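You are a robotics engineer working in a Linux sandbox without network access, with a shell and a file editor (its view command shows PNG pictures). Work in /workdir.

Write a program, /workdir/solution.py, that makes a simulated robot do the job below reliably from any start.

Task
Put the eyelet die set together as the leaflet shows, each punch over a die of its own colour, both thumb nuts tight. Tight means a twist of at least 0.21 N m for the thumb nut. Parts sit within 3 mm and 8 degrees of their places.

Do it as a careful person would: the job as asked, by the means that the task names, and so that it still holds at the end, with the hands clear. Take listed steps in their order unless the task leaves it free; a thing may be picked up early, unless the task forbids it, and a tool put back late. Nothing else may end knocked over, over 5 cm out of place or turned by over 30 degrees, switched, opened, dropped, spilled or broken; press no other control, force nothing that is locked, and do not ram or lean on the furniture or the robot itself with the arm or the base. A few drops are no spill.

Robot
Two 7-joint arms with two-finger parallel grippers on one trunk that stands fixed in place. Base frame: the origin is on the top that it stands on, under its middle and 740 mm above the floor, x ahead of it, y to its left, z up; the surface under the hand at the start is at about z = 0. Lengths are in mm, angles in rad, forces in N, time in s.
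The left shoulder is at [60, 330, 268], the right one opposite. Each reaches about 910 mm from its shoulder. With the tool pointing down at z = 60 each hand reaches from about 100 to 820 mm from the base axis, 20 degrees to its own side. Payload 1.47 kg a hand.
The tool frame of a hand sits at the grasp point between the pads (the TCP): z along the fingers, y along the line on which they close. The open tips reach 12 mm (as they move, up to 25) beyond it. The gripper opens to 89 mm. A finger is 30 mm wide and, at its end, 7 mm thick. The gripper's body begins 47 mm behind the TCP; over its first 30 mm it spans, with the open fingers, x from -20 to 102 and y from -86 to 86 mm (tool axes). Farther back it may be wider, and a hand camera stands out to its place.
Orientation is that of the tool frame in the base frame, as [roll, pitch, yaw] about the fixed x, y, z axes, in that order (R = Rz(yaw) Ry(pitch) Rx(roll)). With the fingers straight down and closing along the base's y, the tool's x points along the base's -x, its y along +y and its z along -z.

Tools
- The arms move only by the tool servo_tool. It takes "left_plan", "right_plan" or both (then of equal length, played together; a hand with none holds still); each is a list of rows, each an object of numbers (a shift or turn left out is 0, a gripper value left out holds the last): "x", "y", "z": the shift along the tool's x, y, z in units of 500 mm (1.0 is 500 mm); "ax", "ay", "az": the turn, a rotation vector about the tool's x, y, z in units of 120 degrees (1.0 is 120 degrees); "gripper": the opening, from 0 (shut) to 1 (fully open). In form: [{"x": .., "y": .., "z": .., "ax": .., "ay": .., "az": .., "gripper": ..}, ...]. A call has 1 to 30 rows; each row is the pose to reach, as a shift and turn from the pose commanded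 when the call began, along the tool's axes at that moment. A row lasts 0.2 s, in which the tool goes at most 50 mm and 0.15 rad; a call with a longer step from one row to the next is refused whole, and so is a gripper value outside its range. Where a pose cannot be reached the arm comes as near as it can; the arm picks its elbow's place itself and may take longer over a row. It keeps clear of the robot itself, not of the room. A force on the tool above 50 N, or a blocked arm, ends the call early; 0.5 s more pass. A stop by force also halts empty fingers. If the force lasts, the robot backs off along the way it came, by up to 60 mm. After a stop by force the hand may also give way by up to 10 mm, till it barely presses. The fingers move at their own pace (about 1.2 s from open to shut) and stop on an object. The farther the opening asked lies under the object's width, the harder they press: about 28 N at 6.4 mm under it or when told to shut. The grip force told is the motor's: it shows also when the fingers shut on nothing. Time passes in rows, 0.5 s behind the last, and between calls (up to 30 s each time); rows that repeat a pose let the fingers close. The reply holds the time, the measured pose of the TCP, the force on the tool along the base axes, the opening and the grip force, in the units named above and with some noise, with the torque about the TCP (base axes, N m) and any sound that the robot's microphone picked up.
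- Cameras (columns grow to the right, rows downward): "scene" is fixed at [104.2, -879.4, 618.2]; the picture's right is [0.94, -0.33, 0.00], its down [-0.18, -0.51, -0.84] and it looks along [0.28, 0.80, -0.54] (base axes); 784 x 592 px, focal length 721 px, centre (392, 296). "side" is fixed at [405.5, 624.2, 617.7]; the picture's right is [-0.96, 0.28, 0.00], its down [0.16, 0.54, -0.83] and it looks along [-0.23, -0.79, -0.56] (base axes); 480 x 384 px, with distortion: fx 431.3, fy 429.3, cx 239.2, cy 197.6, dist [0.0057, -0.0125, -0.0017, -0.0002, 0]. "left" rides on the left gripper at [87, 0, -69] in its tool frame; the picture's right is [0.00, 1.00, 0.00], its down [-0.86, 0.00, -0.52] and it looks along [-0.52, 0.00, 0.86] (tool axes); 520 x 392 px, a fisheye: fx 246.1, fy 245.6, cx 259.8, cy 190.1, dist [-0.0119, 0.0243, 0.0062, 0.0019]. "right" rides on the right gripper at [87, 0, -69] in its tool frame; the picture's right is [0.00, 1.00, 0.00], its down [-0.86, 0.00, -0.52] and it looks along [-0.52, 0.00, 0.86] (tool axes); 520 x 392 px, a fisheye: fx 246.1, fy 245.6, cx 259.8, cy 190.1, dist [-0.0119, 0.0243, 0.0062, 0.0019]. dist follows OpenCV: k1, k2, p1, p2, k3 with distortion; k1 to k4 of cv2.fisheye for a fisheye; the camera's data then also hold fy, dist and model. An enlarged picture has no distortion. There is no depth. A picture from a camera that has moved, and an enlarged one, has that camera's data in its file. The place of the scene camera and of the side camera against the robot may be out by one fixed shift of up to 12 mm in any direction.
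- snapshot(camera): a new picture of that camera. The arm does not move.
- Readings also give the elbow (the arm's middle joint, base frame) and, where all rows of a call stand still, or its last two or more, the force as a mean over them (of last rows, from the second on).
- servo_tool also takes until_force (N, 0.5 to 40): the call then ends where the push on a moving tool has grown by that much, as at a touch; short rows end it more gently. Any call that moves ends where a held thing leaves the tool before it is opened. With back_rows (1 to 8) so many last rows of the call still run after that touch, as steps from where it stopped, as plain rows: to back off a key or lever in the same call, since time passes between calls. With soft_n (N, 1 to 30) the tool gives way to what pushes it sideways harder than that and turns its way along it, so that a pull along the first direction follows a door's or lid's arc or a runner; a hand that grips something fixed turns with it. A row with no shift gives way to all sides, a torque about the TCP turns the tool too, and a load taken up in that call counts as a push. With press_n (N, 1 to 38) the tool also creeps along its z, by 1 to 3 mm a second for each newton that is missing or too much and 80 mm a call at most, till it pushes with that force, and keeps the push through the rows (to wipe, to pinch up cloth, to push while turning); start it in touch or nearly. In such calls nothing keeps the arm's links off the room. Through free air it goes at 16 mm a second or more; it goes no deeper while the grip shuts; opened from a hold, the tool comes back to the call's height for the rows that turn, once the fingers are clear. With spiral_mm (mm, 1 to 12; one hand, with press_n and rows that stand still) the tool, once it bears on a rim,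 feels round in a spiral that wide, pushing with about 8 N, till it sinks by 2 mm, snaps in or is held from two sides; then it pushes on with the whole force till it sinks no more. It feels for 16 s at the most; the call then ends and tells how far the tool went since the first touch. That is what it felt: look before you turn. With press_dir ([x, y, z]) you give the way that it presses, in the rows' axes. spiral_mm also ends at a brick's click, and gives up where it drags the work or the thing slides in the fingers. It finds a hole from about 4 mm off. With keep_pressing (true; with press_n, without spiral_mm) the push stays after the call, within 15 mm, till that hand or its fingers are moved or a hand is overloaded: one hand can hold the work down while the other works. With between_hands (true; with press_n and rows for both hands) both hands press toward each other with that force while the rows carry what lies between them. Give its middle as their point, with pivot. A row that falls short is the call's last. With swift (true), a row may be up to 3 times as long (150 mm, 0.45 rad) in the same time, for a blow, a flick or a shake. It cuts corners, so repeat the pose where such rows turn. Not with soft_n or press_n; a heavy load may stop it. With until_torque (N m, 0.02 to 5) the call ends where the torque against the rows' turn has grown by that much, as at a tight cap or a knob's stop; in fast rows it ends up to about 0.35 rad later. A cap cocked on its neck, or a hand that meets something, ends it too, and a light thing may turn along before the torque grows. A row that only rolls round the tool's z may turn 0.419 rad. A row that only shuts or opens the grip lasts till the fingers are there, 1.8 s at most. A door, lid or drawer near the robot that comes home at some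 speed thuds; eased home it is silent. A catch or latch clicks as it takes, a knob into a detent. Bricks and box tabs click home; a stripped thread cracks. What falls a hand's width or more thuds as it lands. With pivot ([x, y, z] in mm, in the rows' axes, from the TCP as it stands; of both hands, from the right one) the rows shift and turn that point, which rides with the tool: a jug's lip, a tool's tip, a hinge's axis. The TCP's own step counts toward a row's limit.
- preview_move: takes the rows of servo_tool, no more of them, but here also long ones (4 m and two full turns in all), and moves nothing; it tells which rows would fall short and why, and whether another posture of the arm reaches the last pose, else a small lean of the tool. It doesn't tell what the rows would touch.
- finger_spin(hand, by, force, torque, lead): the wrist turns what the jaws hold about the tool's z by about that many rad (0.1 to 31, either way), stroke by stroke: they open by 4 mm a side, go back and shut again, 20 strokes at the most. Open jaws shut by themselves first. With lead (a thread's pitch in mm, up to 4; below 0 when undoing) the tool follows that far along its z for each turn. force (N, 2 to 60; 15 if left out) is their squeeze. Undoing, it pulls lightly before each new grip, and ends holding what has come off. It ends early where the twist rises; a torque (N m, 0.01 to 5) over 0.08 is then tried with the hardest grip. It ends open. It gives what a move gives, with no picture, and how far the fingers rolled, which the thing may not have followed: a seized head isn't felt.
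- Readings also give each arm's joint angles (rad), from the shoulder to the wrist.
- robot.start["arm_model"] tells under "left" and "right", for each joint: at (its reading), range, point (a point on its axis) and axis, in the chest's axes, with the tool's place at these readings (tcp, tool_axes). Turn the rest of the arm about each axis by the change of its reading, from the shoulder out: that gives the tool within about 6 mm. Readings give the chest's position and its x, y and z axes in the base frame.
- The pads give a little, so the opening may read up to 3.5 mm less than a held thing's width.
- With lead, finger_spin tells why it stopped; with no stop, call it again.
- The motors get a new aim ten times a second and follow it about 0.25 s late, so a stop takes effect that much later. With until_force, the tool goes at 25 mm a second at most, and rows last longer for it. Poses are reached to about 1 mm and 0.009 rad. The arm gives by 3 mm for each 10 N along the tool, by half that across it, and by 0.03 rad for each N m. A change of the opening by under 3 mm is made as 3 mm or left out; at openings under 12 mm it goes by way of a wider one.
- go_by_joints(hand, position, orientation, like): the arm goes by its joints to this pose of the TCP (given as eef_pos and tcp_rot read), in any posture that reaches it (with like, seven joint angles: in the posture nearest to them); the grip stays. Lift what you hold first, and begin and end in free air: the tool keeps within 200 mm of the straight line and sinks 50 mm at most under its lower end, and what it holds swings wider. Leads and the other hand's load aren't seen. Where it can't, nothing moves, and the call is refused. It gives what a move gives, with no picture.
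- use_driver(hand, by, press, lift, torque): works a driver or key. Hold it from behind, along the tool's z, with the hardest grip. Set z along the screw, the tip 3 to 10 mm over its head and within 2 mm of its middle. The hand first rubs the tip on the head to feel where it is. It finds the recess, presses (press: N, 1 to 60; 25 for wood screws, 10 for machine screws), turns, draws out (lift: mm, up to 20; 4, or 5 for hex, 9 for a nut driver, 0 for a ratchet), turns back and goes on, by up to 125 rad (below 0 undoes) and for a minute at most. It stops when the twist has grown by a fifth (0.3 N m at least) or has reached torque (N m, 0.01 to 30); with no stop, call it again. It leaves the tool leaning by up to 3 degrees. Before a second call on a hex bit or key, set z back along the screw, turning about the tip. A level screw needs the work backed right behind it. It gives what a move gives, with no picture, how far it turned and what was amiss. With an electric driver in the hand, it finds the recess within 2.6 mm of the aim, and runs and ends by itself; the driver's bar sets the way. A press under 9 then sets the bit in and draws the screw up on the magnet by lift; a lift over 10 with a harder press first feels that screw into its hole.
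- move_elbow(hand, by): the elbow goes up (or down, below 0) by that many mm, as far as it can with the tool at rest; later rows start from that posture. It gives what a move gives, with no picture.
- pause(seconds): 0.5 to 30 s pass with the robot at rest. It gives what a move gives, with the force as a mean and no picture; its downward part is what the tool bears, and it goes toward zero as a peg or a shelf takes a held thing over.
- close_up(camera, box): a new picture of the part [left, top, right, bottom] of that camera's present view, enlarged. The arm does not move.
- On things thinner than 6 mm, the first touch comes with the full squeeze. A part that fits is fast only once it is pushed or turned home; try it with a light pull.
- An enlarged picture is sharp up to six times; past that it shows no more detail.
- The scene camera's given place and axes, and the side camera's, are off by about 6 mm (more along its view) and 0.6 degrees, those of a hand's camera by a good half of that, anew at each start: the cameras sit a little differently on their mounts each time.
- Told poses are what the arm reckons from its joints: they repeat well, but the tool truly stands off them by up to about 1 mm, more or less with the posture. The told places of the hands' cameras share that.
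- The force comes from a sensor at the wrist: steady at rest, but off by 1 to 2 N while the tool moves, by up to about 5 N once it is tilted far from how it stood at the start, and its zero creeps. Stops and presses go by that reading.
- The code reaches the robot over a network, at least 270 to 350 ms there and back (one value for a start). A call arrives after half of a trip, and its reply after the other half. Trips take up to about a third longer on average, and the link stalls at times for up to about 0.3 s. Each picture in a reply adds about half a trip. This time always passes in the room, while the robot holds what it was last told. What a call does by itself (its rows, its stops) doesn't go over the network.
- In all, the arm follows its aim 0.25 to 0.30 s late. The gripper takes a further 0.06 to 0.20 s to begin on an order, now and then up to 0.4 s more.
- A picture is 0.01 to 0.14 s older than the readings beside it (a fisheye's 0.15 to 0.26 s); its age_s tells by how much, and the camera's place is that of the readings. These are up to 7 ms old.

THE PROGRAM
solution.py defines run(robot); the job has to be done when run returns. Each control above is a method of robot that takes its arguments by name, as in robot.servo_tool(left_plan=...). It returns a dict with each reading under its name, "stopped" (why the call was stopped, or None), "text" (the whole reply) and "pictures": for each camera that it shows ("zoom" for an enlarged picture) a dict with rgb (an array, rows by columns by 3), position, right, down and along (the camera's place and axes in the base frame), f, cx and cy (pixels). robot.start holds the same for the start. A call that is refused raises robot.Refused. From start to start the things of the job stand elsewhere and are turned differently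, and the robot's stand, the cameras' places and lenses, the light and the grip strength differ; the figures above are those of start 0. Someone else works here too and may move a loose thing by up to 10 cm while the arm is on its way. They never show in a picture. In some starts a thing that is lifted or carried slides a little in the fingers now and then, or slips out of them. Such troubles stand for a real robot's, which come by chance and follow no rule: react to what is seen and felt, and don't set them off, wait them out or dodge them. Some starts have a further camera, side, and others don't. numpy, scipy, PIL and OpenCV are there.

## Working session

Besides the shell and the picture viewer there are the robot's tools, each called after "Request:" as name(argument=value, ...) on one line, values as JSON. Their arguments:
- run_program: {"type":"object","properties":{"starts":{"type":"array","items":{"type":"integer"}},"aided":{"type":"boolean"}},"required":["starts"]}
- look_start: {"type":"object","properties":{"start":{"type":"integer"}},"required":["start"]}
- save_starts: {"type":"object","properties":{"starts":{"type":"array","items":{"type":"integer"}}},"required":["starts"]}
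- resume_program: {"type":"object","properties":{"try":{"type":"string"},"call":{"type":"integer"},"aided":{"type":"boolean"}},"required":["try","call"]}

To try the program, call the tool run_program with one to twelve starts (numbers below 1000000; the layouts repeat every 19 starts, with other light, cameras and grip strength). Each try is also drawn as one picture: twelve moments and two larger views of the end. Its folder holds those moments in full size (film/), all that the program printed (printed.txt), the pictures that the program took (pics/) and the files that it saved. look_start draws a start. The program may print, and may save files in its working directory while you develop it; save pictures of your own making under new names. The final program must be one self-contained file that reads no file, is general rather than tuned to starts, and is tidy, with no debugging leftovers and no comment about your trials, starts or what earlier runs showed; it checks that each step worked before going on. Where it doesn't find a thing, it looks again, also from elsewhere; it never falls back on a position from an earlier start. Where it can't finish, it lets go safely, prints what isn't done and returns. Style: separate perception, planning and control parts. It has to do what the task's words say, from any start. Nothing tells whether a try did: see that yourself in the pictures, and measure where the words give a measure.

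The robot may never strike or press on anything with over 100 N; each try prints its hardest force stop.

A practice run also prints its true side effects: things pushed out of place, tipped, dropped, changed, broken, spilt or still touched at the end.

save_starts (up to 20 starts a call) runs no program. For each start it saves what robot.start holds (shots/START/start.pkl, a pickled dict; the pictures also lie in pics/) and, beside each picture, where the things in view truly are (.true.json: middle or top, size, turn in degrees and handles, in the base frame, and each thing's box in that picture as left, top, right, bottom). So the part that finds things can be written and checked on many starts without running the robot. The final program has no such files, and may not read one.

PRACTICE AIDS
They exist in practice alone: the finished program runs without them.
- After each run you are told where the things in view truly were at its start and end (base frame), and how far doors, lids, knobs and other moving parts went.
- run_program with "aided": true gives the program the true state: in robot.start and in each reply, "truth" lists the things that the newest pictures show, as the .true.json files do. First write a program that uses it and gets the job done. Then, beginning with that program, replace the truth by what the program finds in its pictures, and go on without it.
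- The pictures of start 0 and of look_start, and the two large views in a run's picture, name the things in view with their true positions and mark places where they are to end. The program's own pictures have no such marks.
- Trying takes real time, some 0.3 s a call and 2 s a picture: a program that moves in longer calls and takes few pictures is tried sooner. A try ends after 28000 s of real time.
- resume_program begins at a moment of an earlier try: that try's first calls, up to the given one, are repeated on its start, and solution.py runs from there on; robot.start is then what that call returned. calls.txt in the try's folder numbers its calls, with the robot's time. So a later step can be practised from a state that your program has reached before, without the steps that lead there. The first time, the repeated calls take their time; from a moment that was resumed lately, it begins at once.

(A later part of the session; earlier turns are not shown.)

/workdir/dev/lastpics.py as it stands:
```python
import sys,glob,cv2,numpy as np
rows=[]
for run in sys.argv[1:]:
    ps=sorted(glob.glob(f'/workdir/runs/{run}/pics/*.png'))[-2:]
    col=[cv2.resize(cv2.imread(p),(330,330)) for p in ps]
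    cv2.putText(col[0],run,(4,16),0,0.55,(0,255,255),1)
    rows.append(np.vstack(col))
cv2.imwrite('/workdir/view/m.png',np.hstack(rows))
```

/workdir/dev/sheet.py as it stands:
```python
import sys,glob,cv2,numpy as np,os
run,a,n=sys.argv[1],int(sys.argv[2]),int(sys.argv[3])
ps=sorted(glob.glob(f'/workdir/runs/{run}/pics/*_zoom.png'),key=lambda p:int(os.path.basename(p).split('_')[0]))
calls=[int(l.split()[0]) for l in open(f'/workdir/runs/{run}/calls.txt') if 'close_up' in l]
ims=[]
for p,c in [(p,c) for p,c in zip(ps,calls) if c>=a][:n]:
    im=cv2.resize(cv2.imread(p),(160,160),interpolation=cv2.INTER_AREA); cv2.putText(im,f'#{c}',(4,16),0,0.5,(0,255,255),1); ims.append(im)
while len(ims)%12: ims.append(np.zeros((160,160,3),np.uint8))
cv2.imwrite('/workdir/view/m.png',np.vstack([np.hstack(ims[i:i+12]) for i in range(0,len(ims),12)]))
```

View /workdir/view/m2.png

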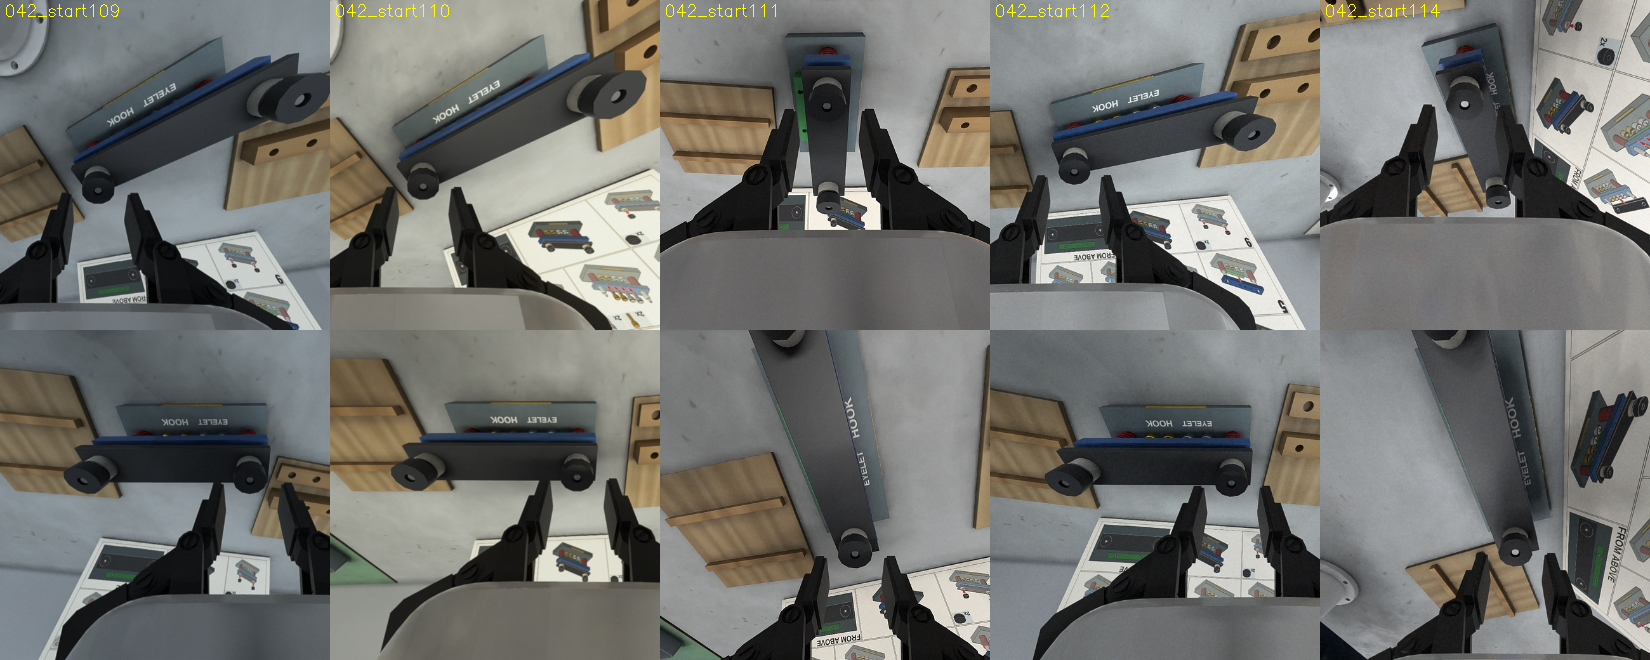

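View /workdir/view/m.png

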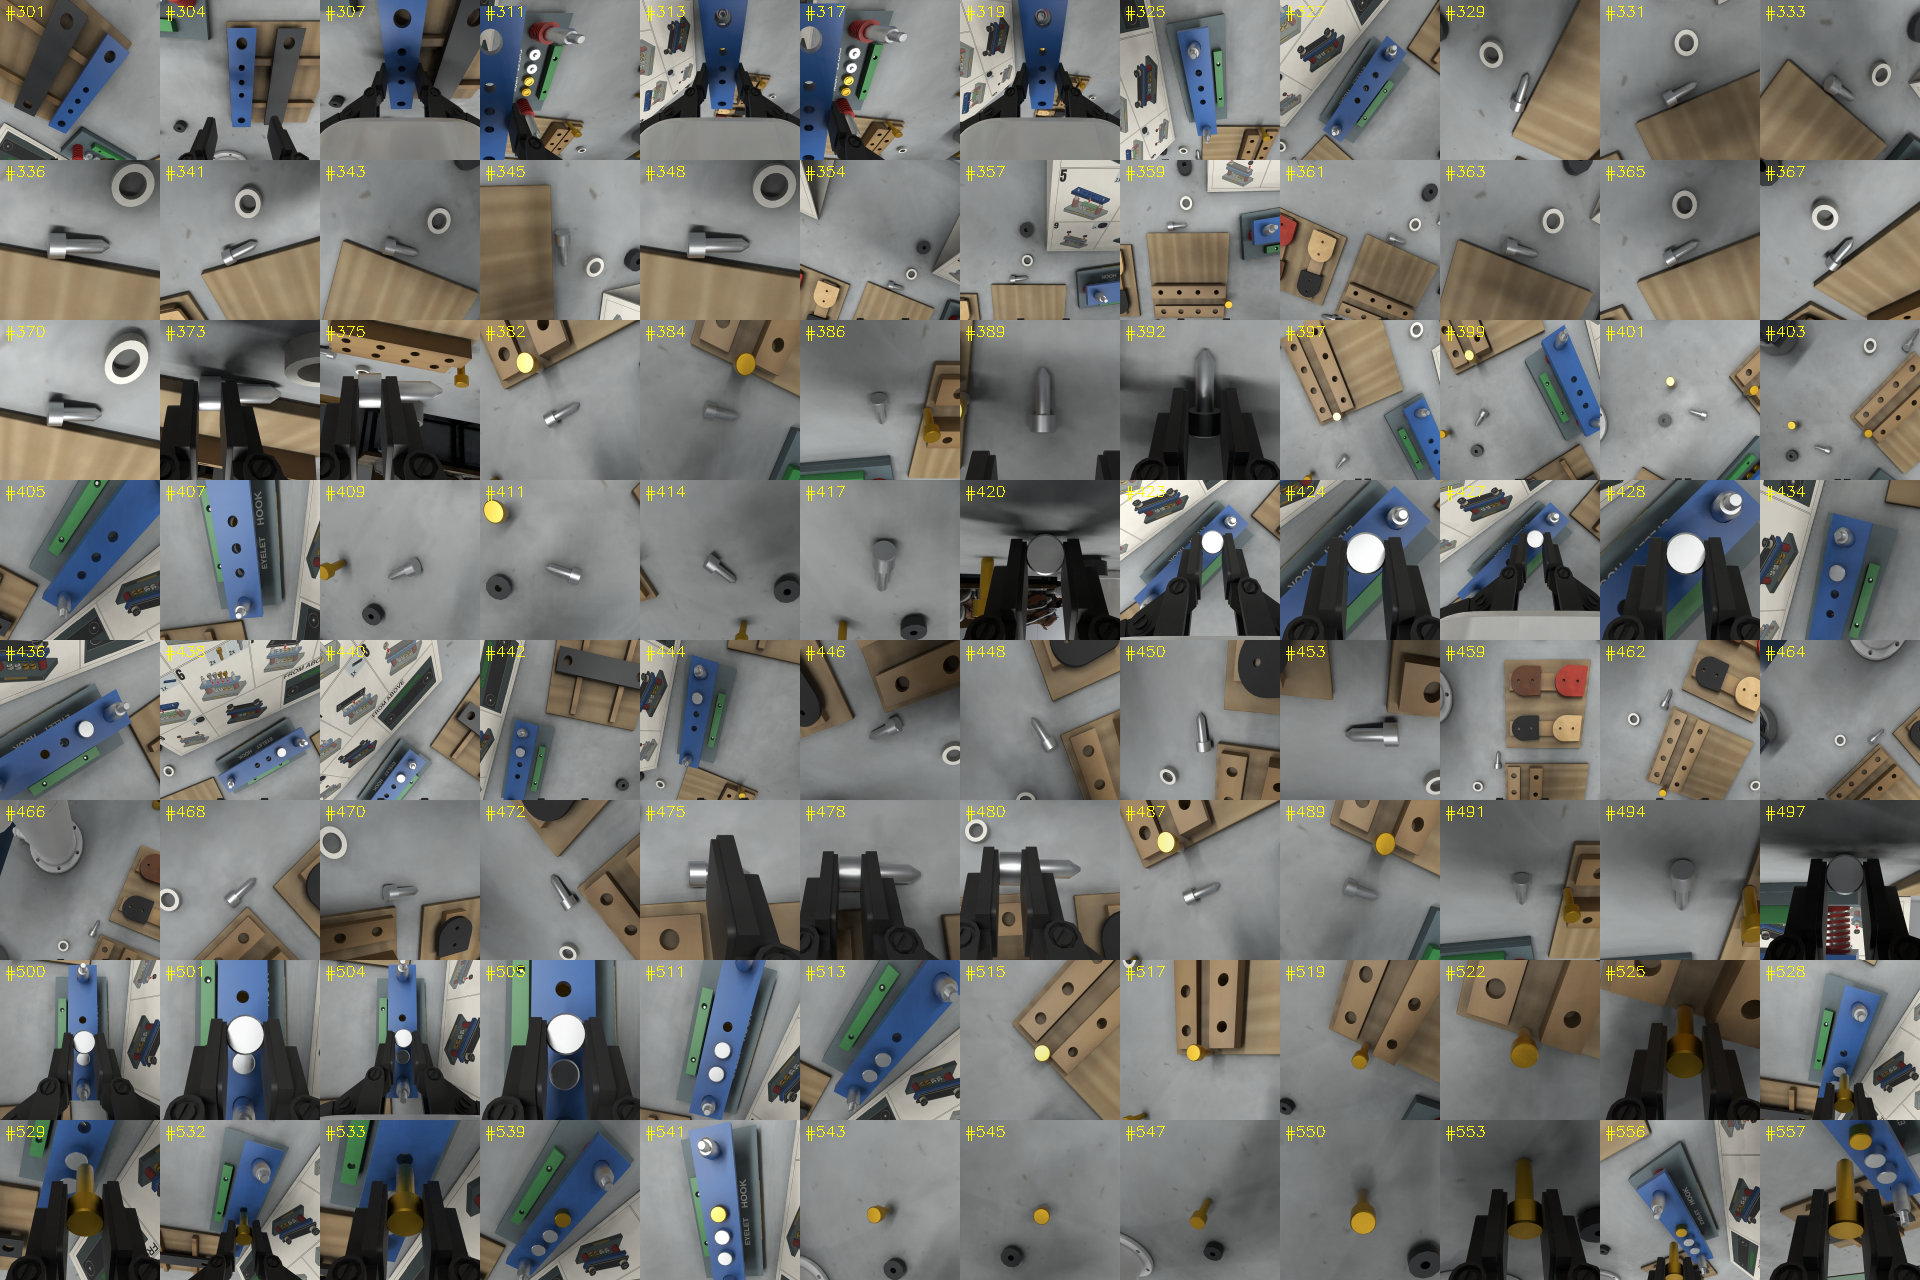

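Request:
run_program(starts=[115,116,117,118,133])

```text
start 115: the program ran to its end; ended at 2207 s after 941 calls; force stops 0; side effects: none; picture: runs/043_start115/film.png
truly, at the start (base frame, mm): die shoe middle [310.0, -188.0, 60.0], turned -84.0 degrees; eyelet die middle [80.0, 25.0, 13.0], turned -100.0 degrees; eyelet punch middle [368.0, 31.0, 16.0], turned 175.0 degrees; eyelet die middle [105.0, -18.0, 13.0], turned 99.0 degrees; eyelet punch middle [346.0, 75.0, 16.0], turned -4.0 degrees; hook die middle [285.0, 81.0, 20.0], turned -12.0 degrees; hook punch middle [208.0, -237.0, 22.0], turned 142.0 degrees; hook die middle [111.0, -75.0, 11.0], turned -23.0 degrees; hook punch middle [173.0, 150.0, 22.0], turned -148.0 degrees; die spring middle [207.0, -95.0, 22.0], turned 24.0 degrees; nylon collar middle [338.0, 133.0, 11.0], turned 109.0 degrees; die spring middle [506.0, 38.0, 22.0], turned 163.0 degrees; nylon collar middle [442.0, -234.0, 5.0], turned 131.0 degrees; punch holder middle [344.0, -386.0, 28.0], turned 180.0 degrees; striker plate middle [344.0, -460.0, 25.0], turned 180.0 degrees; edge fence middle [343.0, -522.0, 29.0], turned 180.0 degrees
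truly, at the end (base frame, mm): die shoe middle [310.0, -188.0, 60.0], turned -84.0 degrees; eyelet die middle [307.0, -175.0, 23.0], turned 169.0 degrees; eyelet punch middle [304.0, -149.0, 68.0], turned -134.0 degrees; eyelet die middle [304.0, -149.0, 23.0], turned 61.0 degrees; eyelet punch middle [307.0, -175.0, 68.0], turned -79.0 degrees; hook die middle [312.0, -227.0, 21.0], turned 83.0 degrees; hook punch middle [313.0, -227.0, 68.0], turned 42.0 degrees; hook die middle [310.0, -201.0, 21.0], turned -111.0 degrees; hook punch middle [309.0, -201.0, 68.0], turned 138.0 degrees; die spring middle [299.0, -114.0, 42.0], turned 13.0 degrees; nylon collar middle [316.0, -263.0, 103.0], turned 126.0 degrees; die spring middle [316.0, -262.0, 42.0], turned 134.0 degrees; nylon collar middle [300.0, -113.0, 103.0], turned 162.0 degrees; punch holder middle [308.0, -188.0, 71.0], turned -84.0 degrees; striker plate middle [308.0, -188.0, 94.0], turned -84.0 degrees; edge fence middle [343.0, -184.0, 28.0], turned -84.0 degrees
Trying again: held like this, the eyelet die cannot go to its seat
Trying again: the fingers did not get a good hold of the eyelet punch
Trying again: the fingers did not get a good hold of the eyelet punch
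Trying again: the fingers did not get a good hold of the eyelet punch
The die set is together and both nuts are tight.

start 116: the program ran to its end; ended at 2122 s after 954 calls; force stops 0; side effects: none; picture: runs/043_start116/film.png
truly, at the start (base frame, mm): die shoe middle [138.0, -165.0, 60.0], turned -27.0 degrees; eyelet die middle [114.0, 164.0, 13.0], turned 136.0 degrees; eyelet punch middle [170.0, 199.0, 7.0], turned -78.0 degrees; eyelet die middle [474.0, 80.0, 13.0], turned -44.0 degrees; eyelet punch middle [160.0, -28.0, 7.0], turned 78.0 degrees; hook die middle [378.0, -261.0, 11.0], turned -56.0 degrees; hook punch middle [381.0, 53.0, 31.0], turned -61.0 degrees; hook die middle [315.0, 22.0, 20.0], turned -64.0 degrees; hook punch middle [116.0, 77.0, 22.0], turned 72.0 degrees; die spring middle [71.0, 53.0, 22.0], turned -178.0 degrees; nylon collar middle [396.0, 108.0, 14.0], turned 160.0 degrees; die spring middle [291.0, 216.0, 22.0], turned 179.0 degrees; nylon collar middle [446.0, 167.0, 5.0], turned -73.0 degrees; punch holder middle [309.0, -349.0, 28.0], turned -166.0 degrees; striker plate middle [328.0, -420.0, 25.0], turned -166.0 degrees; edge fence middle [343.0, -481.0, 29.0], turned -166.0 degrees
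truly, at the end (base frame, mm): die shoe middle [139.0, -166.0, 60.0], turned -27.0 degrees; eyelet die middle [126.0, -162.0, 23.0], turned -141.0 degrees; eyelet punch middle [127.0, -162.0, 68.0], turned -63.0 degrees; eyelet die middle [102.0, -150.0, 23.0], turned -83.0 degrees; eyelet punch middle [103.0, -150.0, 68.0], turned -28.0 degrees; hook die middle [149.0, -173.0, 21.0], turned 96.0 degrees; hook punch middle [150.0, -173.0, 68.0], turned 145.0 degrees; hook die middle [172.0, -185.0, 21.0], turned -120.0 degrees; hook punch middle [173.0, -185.0, 68.0], turned 64.0 degrees; die spring middle [70.0, -133.0, 42.0], turned -160.0 degrees; nylon collar middle [71.0, -133.0, 103.0], turned -154.0 degrees; die spring middle [204.0, -202.0, 42.0], turned -172.0 degrees; nylon collar middle [204.0, -202.0, 103.0], turned -105.0 degrees; punch holder middle [138.0, -168.0, 71.0], turned -27.0 degrees; striker plate middle [138.0, -168.0, 94.0], turned 152.0 degrees; edge fence middle [153.0, -137.0, 28.0], turned -27.0 degrees
Trying again: held like this, the hook die cannot go to its seat
Trying again: there is no spring to be seen where one was expected
Trying again: stopped in row 7 (right hand): the held thing left the tool; the commanded pose is now the measured one
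The die set is together and both nuts are tight.

start 117: the program ran to its end; ended at 1719 s after 815 calls; force stops 0; side effects: none; picture: runs/043_start117/film.png
truly, at the start (base frame, mm): die shoe middle [291.0, -216.0, 60.0], turned -85.0 degrees; eyelet die middle [120.0, 114.0, 13.0], turned -100.0 degrees; eyelet punch middle [440.0, 4.0, 7.0], turned 44.0 degrees; eyelet die middle [396.0, -167.0, 13.0], turned 158.0 degrees; eyelet punch middle [165.0, 7.0, 7.0], turned -15.0 degrees; hook die middle [170.0, -293.0, 11.0], turned -3.0 degrees; hook punch middle [514.0, 71.0, 22.0], turned -31.0 degrees; hook die middle [93.0, -119.0, 11.0], turned 152.0 degrees; hook punch middle [402.0, -255.0, 22.0], turned -174.0 degrees; die spring middle [108.0, 174.0, 22.0], turned 87.0 degrees; nylon collar middle [45.0, -172.0, 5.0], turned -158.0 degrees; die spring middle [310.0, -28.0, 31.0], turned 157.0 degrees; nylon collar middle [140.0, -91.0, 5.0], turned -88.0 degrees; punch holder middle [307.0, -364.0, 28.0], turned 179.0 degrees; striker plate middle [306.0, -438.0, 25.0], turned 179.0 degrees; edge fence middle [305.0, -500.0, 29.0], turned 179.0 degrees
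truly, at the end (base frame, mm): die shoe middle [291.0, -216.0, 60.0], turned -85.0 degrees; eyelet die middle [288.0, -203.0, 23.0], turned -102.0 degrees; eyelet punch middle [285.0, -177.0, 68.0], turned -83.0 degrees; eyelet die middle [285.0, -177.0, 23.0], turned 145.0 degrees; eyelet punch middle [288.0, -202.0, 68.0], turned -96.0 degrees; hook die middle [293.0, -254.0, 21.0], turned 89.0 degrees; hook punch middle [293.0, -255.0, 68.0], turned -73.0 degrees; hook die middle [290.0, -229.0, 21.0], turned 54.0 degrees; hook punch middle [290.0, -229.0, 68.0], turned -110.0 degrees; die spring middle [297.0, -291.0, 42.0], turned 158.0 degrees; nylon collar middle [296.0, -290.0, 103.0], turned -171.0 degrees; die spring middle [282.0, -142.0, 42.0], turned 152.0 degrees; nylon collar middle [282.0, -141.0, 103.0], turned -115.0 degrees; punch holder middle [289.0, -215.0, 71.0], turned -85.0 degrees; striker plate middle [289.0, -215.0, 94.0], turned -85.0 degrees; edge fence middle [324.0, -212.0, 28.0], turned -85.0 degrees
The die set is together and both nuts are tight.

start 118: the program ran to its end; ended at 1825 s after 865 calls; force stops 0; side effects: none; picture: runs/043_start118/film.png
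truly, at the start (base frame, mm): die shoe middle [320.0, -100.0, 60.0], turned -90.0 degrees; eyelet die middle [500.0, 8.0, 13.0], turned -159.0 degrees; eyelet punch middle [193.0, 255.0, 7.0], turned 28.0 degrees; eyelet die middle [189.0, 86.0, 13.0], turned -23.0 degrees; eyelet punch middle [257.0, 23.0, 12.0], turned 20.0 degrees; hook die middle [231.0, -90.0, 11.0], turned 38.0 degrees; hook punch middle [419.0, 55.0, 31.0], turned 118.0 degrees; hook die middle [450.0, -13.0, 11.0], turned 29.0 degrees; hook punch middle [67.0, 71.0, 22.0], turned -141.0 degrees; die spring middle [447.0, -61.0, 22.0], turned -125.0 degrees; nylon collar middle [167.0, -161.0, 5.0], turned 18.0 degrees; die spring middle [138.0, 53.0, 22.0], turned 97.0 degrees; nylon collar middle [509.0, 234.0, 5.0], turned 122.0 degrees; punch holder middle [268.0, -302.0, 28.0], turned 171.0 degrees; striker plate middle [256.0, -375.0, 25.0], turned 171.0 degrees; edge fence middle [246.0, -436.0, 29.0], turned 171.0 degrees
truly, at the end (base frame, mm): die shoe middle [313.0, -97.0, 60.0], turned -86.0 degrees; eyelet die middle [310.0, -85.0, 23.0], turned 171.0 degrees; eyelet punch middle [308.0, -58.0, 68.0], turned 100.0 degrees; eyelet die middle [308.0, -59.0, 23.0], turned -33.0 degrees; eyelet punch middle [310.0, -84.0, 68.0], turned 157.0 degrees; hook die middle [312.0, -111.0, 21.0], turned 58.0 degrees; hook punch middle [311.0, -110.0, 68.0], turned 170.0 degrees; hook die middle [314.0, -137.0, 21.0], turned 164.0 degrees; hook punch middle [314.0, -136.0, 68.0], turned -143.0 degrees; die spring middle [306.0, -22.0, 42.0], turned -106.0 degrees; nylon collar middle [316.0, -172.0, 103.0], turned 18.0 degrees; die spring middle [316.0, -172.0, 42.0], turned 69.0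 degrees; nylon collar middle [306.0, -22.0, 103.0], turned -177.0 degrees; punch holder middle [311.0, -97.0, 71.0], turned -86.0 degrees; striker plate middle [311.0, -97.0, 94.0], turned -86.0 degrees; edge fence middle [346.0, -95.0, 28.0], turned -86.0 degrees
The die set is together and both nuts are tight.

start 133: the program ran to its end; ended at 1896 s after 873 calls; force stops 0; side effects: none; picture: runs/043_start133/film.png
truly, at the start (base frame, mm): die shoe middle [450.0, -140.0, 60.0], turned 98.0 degrees; eyelet die middle [334.0, -169.0, 13.0], turned 76.0 degrees; eyelet punch middle [460.0, 109.0, 7.0], turned -173.0 degrees; eyelet die middle [267.0, -112.0, 13.0], turned -117.0 degrees; eyelet punch middle [218.0, 187.0, 7.0], turned 11.0 degrees; hook die middle [300.0, -52.0, 11.0], turned 175.0 degrees; hook punch middle [159.0, -117.0, 22.0], turned 124.0 degrees; hook die middle [295.0, -235.0, 11.0], turned -29.0 degrees; hook punch middle [290.0, -11.0, 31.0], turned -87.0 degrees; die spring middle [420.0, 157.0, 31.0], turned 75.0 degrees; nylon collar middle [507.0, 84.0, 5.0], turned 79.0 degrees; die spring middle [329.0, -106.0, 22.0], turned 6.0 degrees; nylon collar middle [166.0, 116.0, 5.0], turned -137.0 degrees; punch holder middle [351.0, -315.0, 28.0], turned -168.0 degrees; striker plate middle [366.0, -388.0, 25.0], turned -168.0 degrees; edge fence middle [378.0, -449.0, 29.0], turned -168.0 degrees
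truly, at the end (base frame, mm): die shoe middle [449.0, -141.0, 60.0], turned 98.0 degrees; eyelet die middle [454.0, -154.0, 23.0], turned -155.0 degrees; eyelet punch middle [457.0, -180.0, 68.0], turned 42.0 degrees; eyelet die middle [457.0, -179.0, 23.0], turned -9.0 degrees; eyelet punch middle [453.0, -154.0, 68.0], turned -19.0 degrees; hook die middle [446.0, -102.0, 21.0], turned 107.0 degrees; hook punch middle [446.0, -102.0, 68.0], turned -166.0 degrees; hook die middle [450.0, -128.0, 21.0], turned 145.0 degrees; hook punch middle [450.0, -127.0, 68.0], turned 173.0 degrees; die spring middle [441.0, -66.0, 42.0], turned 45.0 degrees; nylon collar middle [462.0, -215.0, 103.0], turned 53.0 degrees; die spring middle [462.0, -214.0, 42.0], turned -11.0 degrees; nylon collar middle [441.0, -66.0, 103.0], turned -179.0 degrees; punch holder middle [452.0, -141.0, 71.0], turned 98.0 degrees; striker plate middle [452.0, -141.0, 94.0], turned -82.0 degrees; edge fence middle [417.0, -145.0, 28.0], turned -82.0 degrees
Trying again: the fingers did not get a good hold of the spring
Trying again: the fingers did not get a good hold of the eyelet punch
The die set is together and both nuts are tight.
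```

```bash
cd /workdir; python3 dev/lastpics.py 043_start115 043_start116 043_start117 043_start118 043_start133; cp view/m.png view/m2.png; python3 dev/sheet.py 043_start115 380 72; cmp solution.py /tmp/solution_040.py && echo same; for r in runs/04[0-3]_start*; do cmp -s $r/solution.py solution.py || echo differs $r; done; cat runs/04[0-3]_start*/printed.txt | sed 's/stopped in row [0-9]* ([a-z]* hand)/stopped/' | sort | uniq -c
```

```text
same
     20 The die set is together and both nuts are tight.
      1 Trying again: held like this, the eyelet die cannot go to its seat
      1 Trying again: held like this, the hook die cannot go to its seat
      8 Trying again: stopped: the held thing left the tool; the commanded pose is now the measured one
      4 Trying again: the fingers did not get a good hold of the eyelet die
      6 Trying again: the fingers did not get a good hold of the eyelet punch
      1 Trying again: the fingers did not get a good hold of the spring
      1 Trying again: the hand met something on its way down
      1 Trying again: there is no spring to be seen where one was expected
```

View /workdir/view/m2.png

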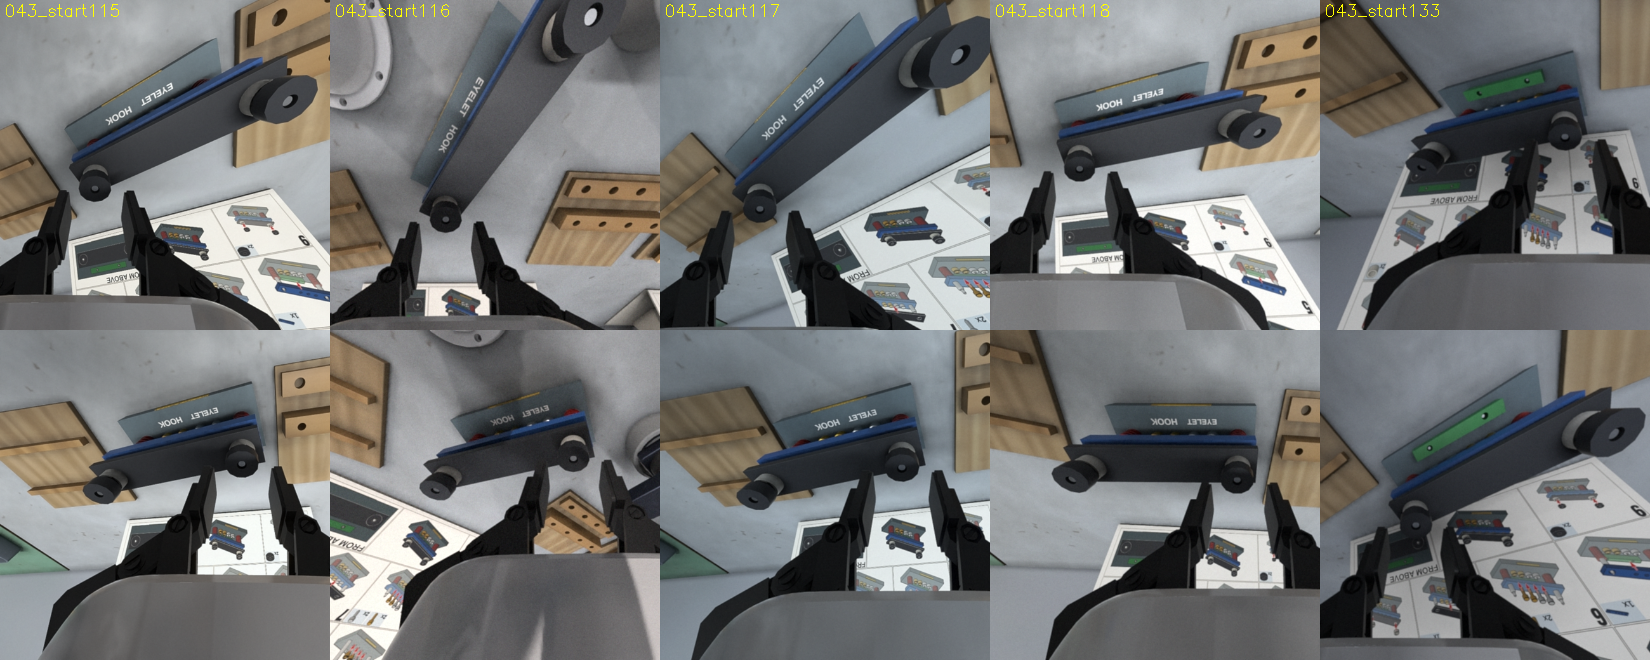

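View /workdir/view/m.png

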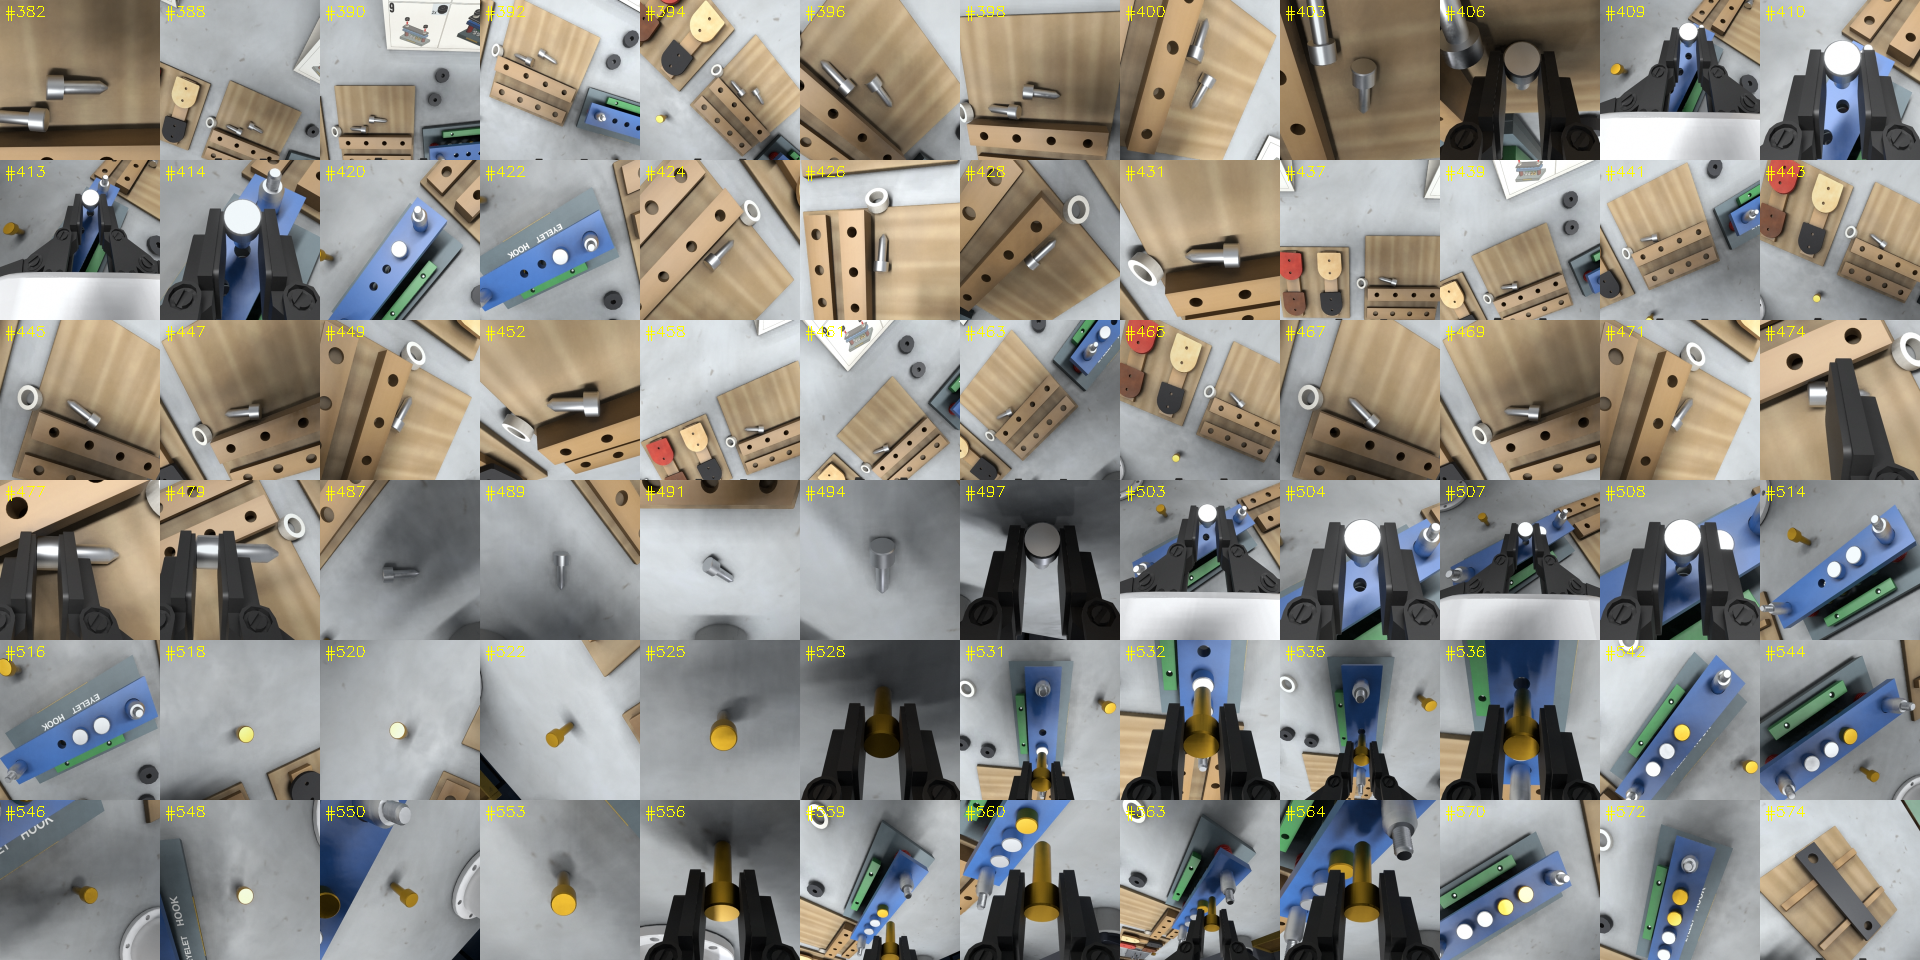

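View /workdir/runs/043_start118/film.png

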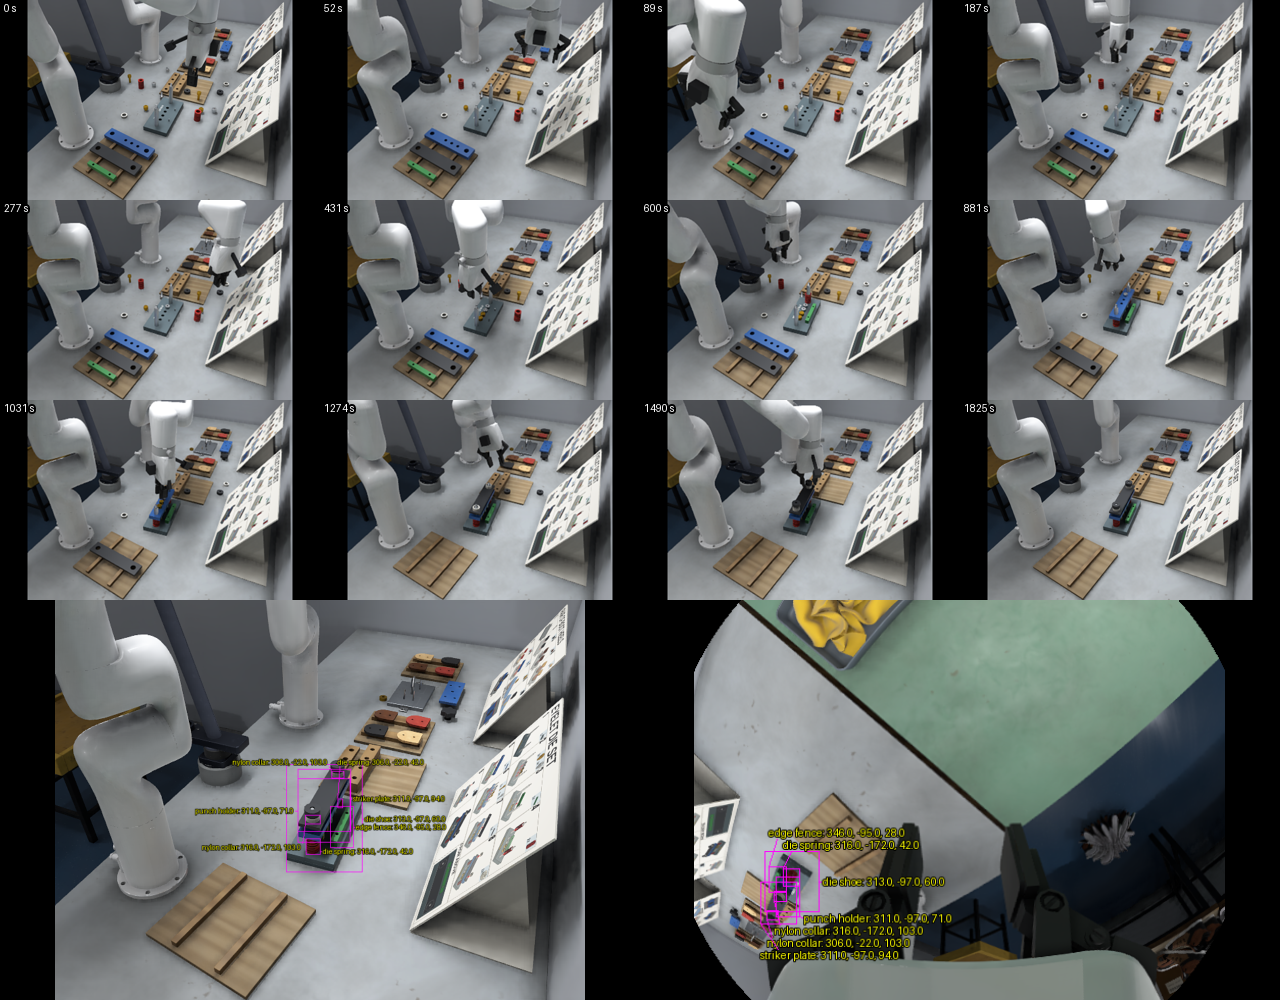

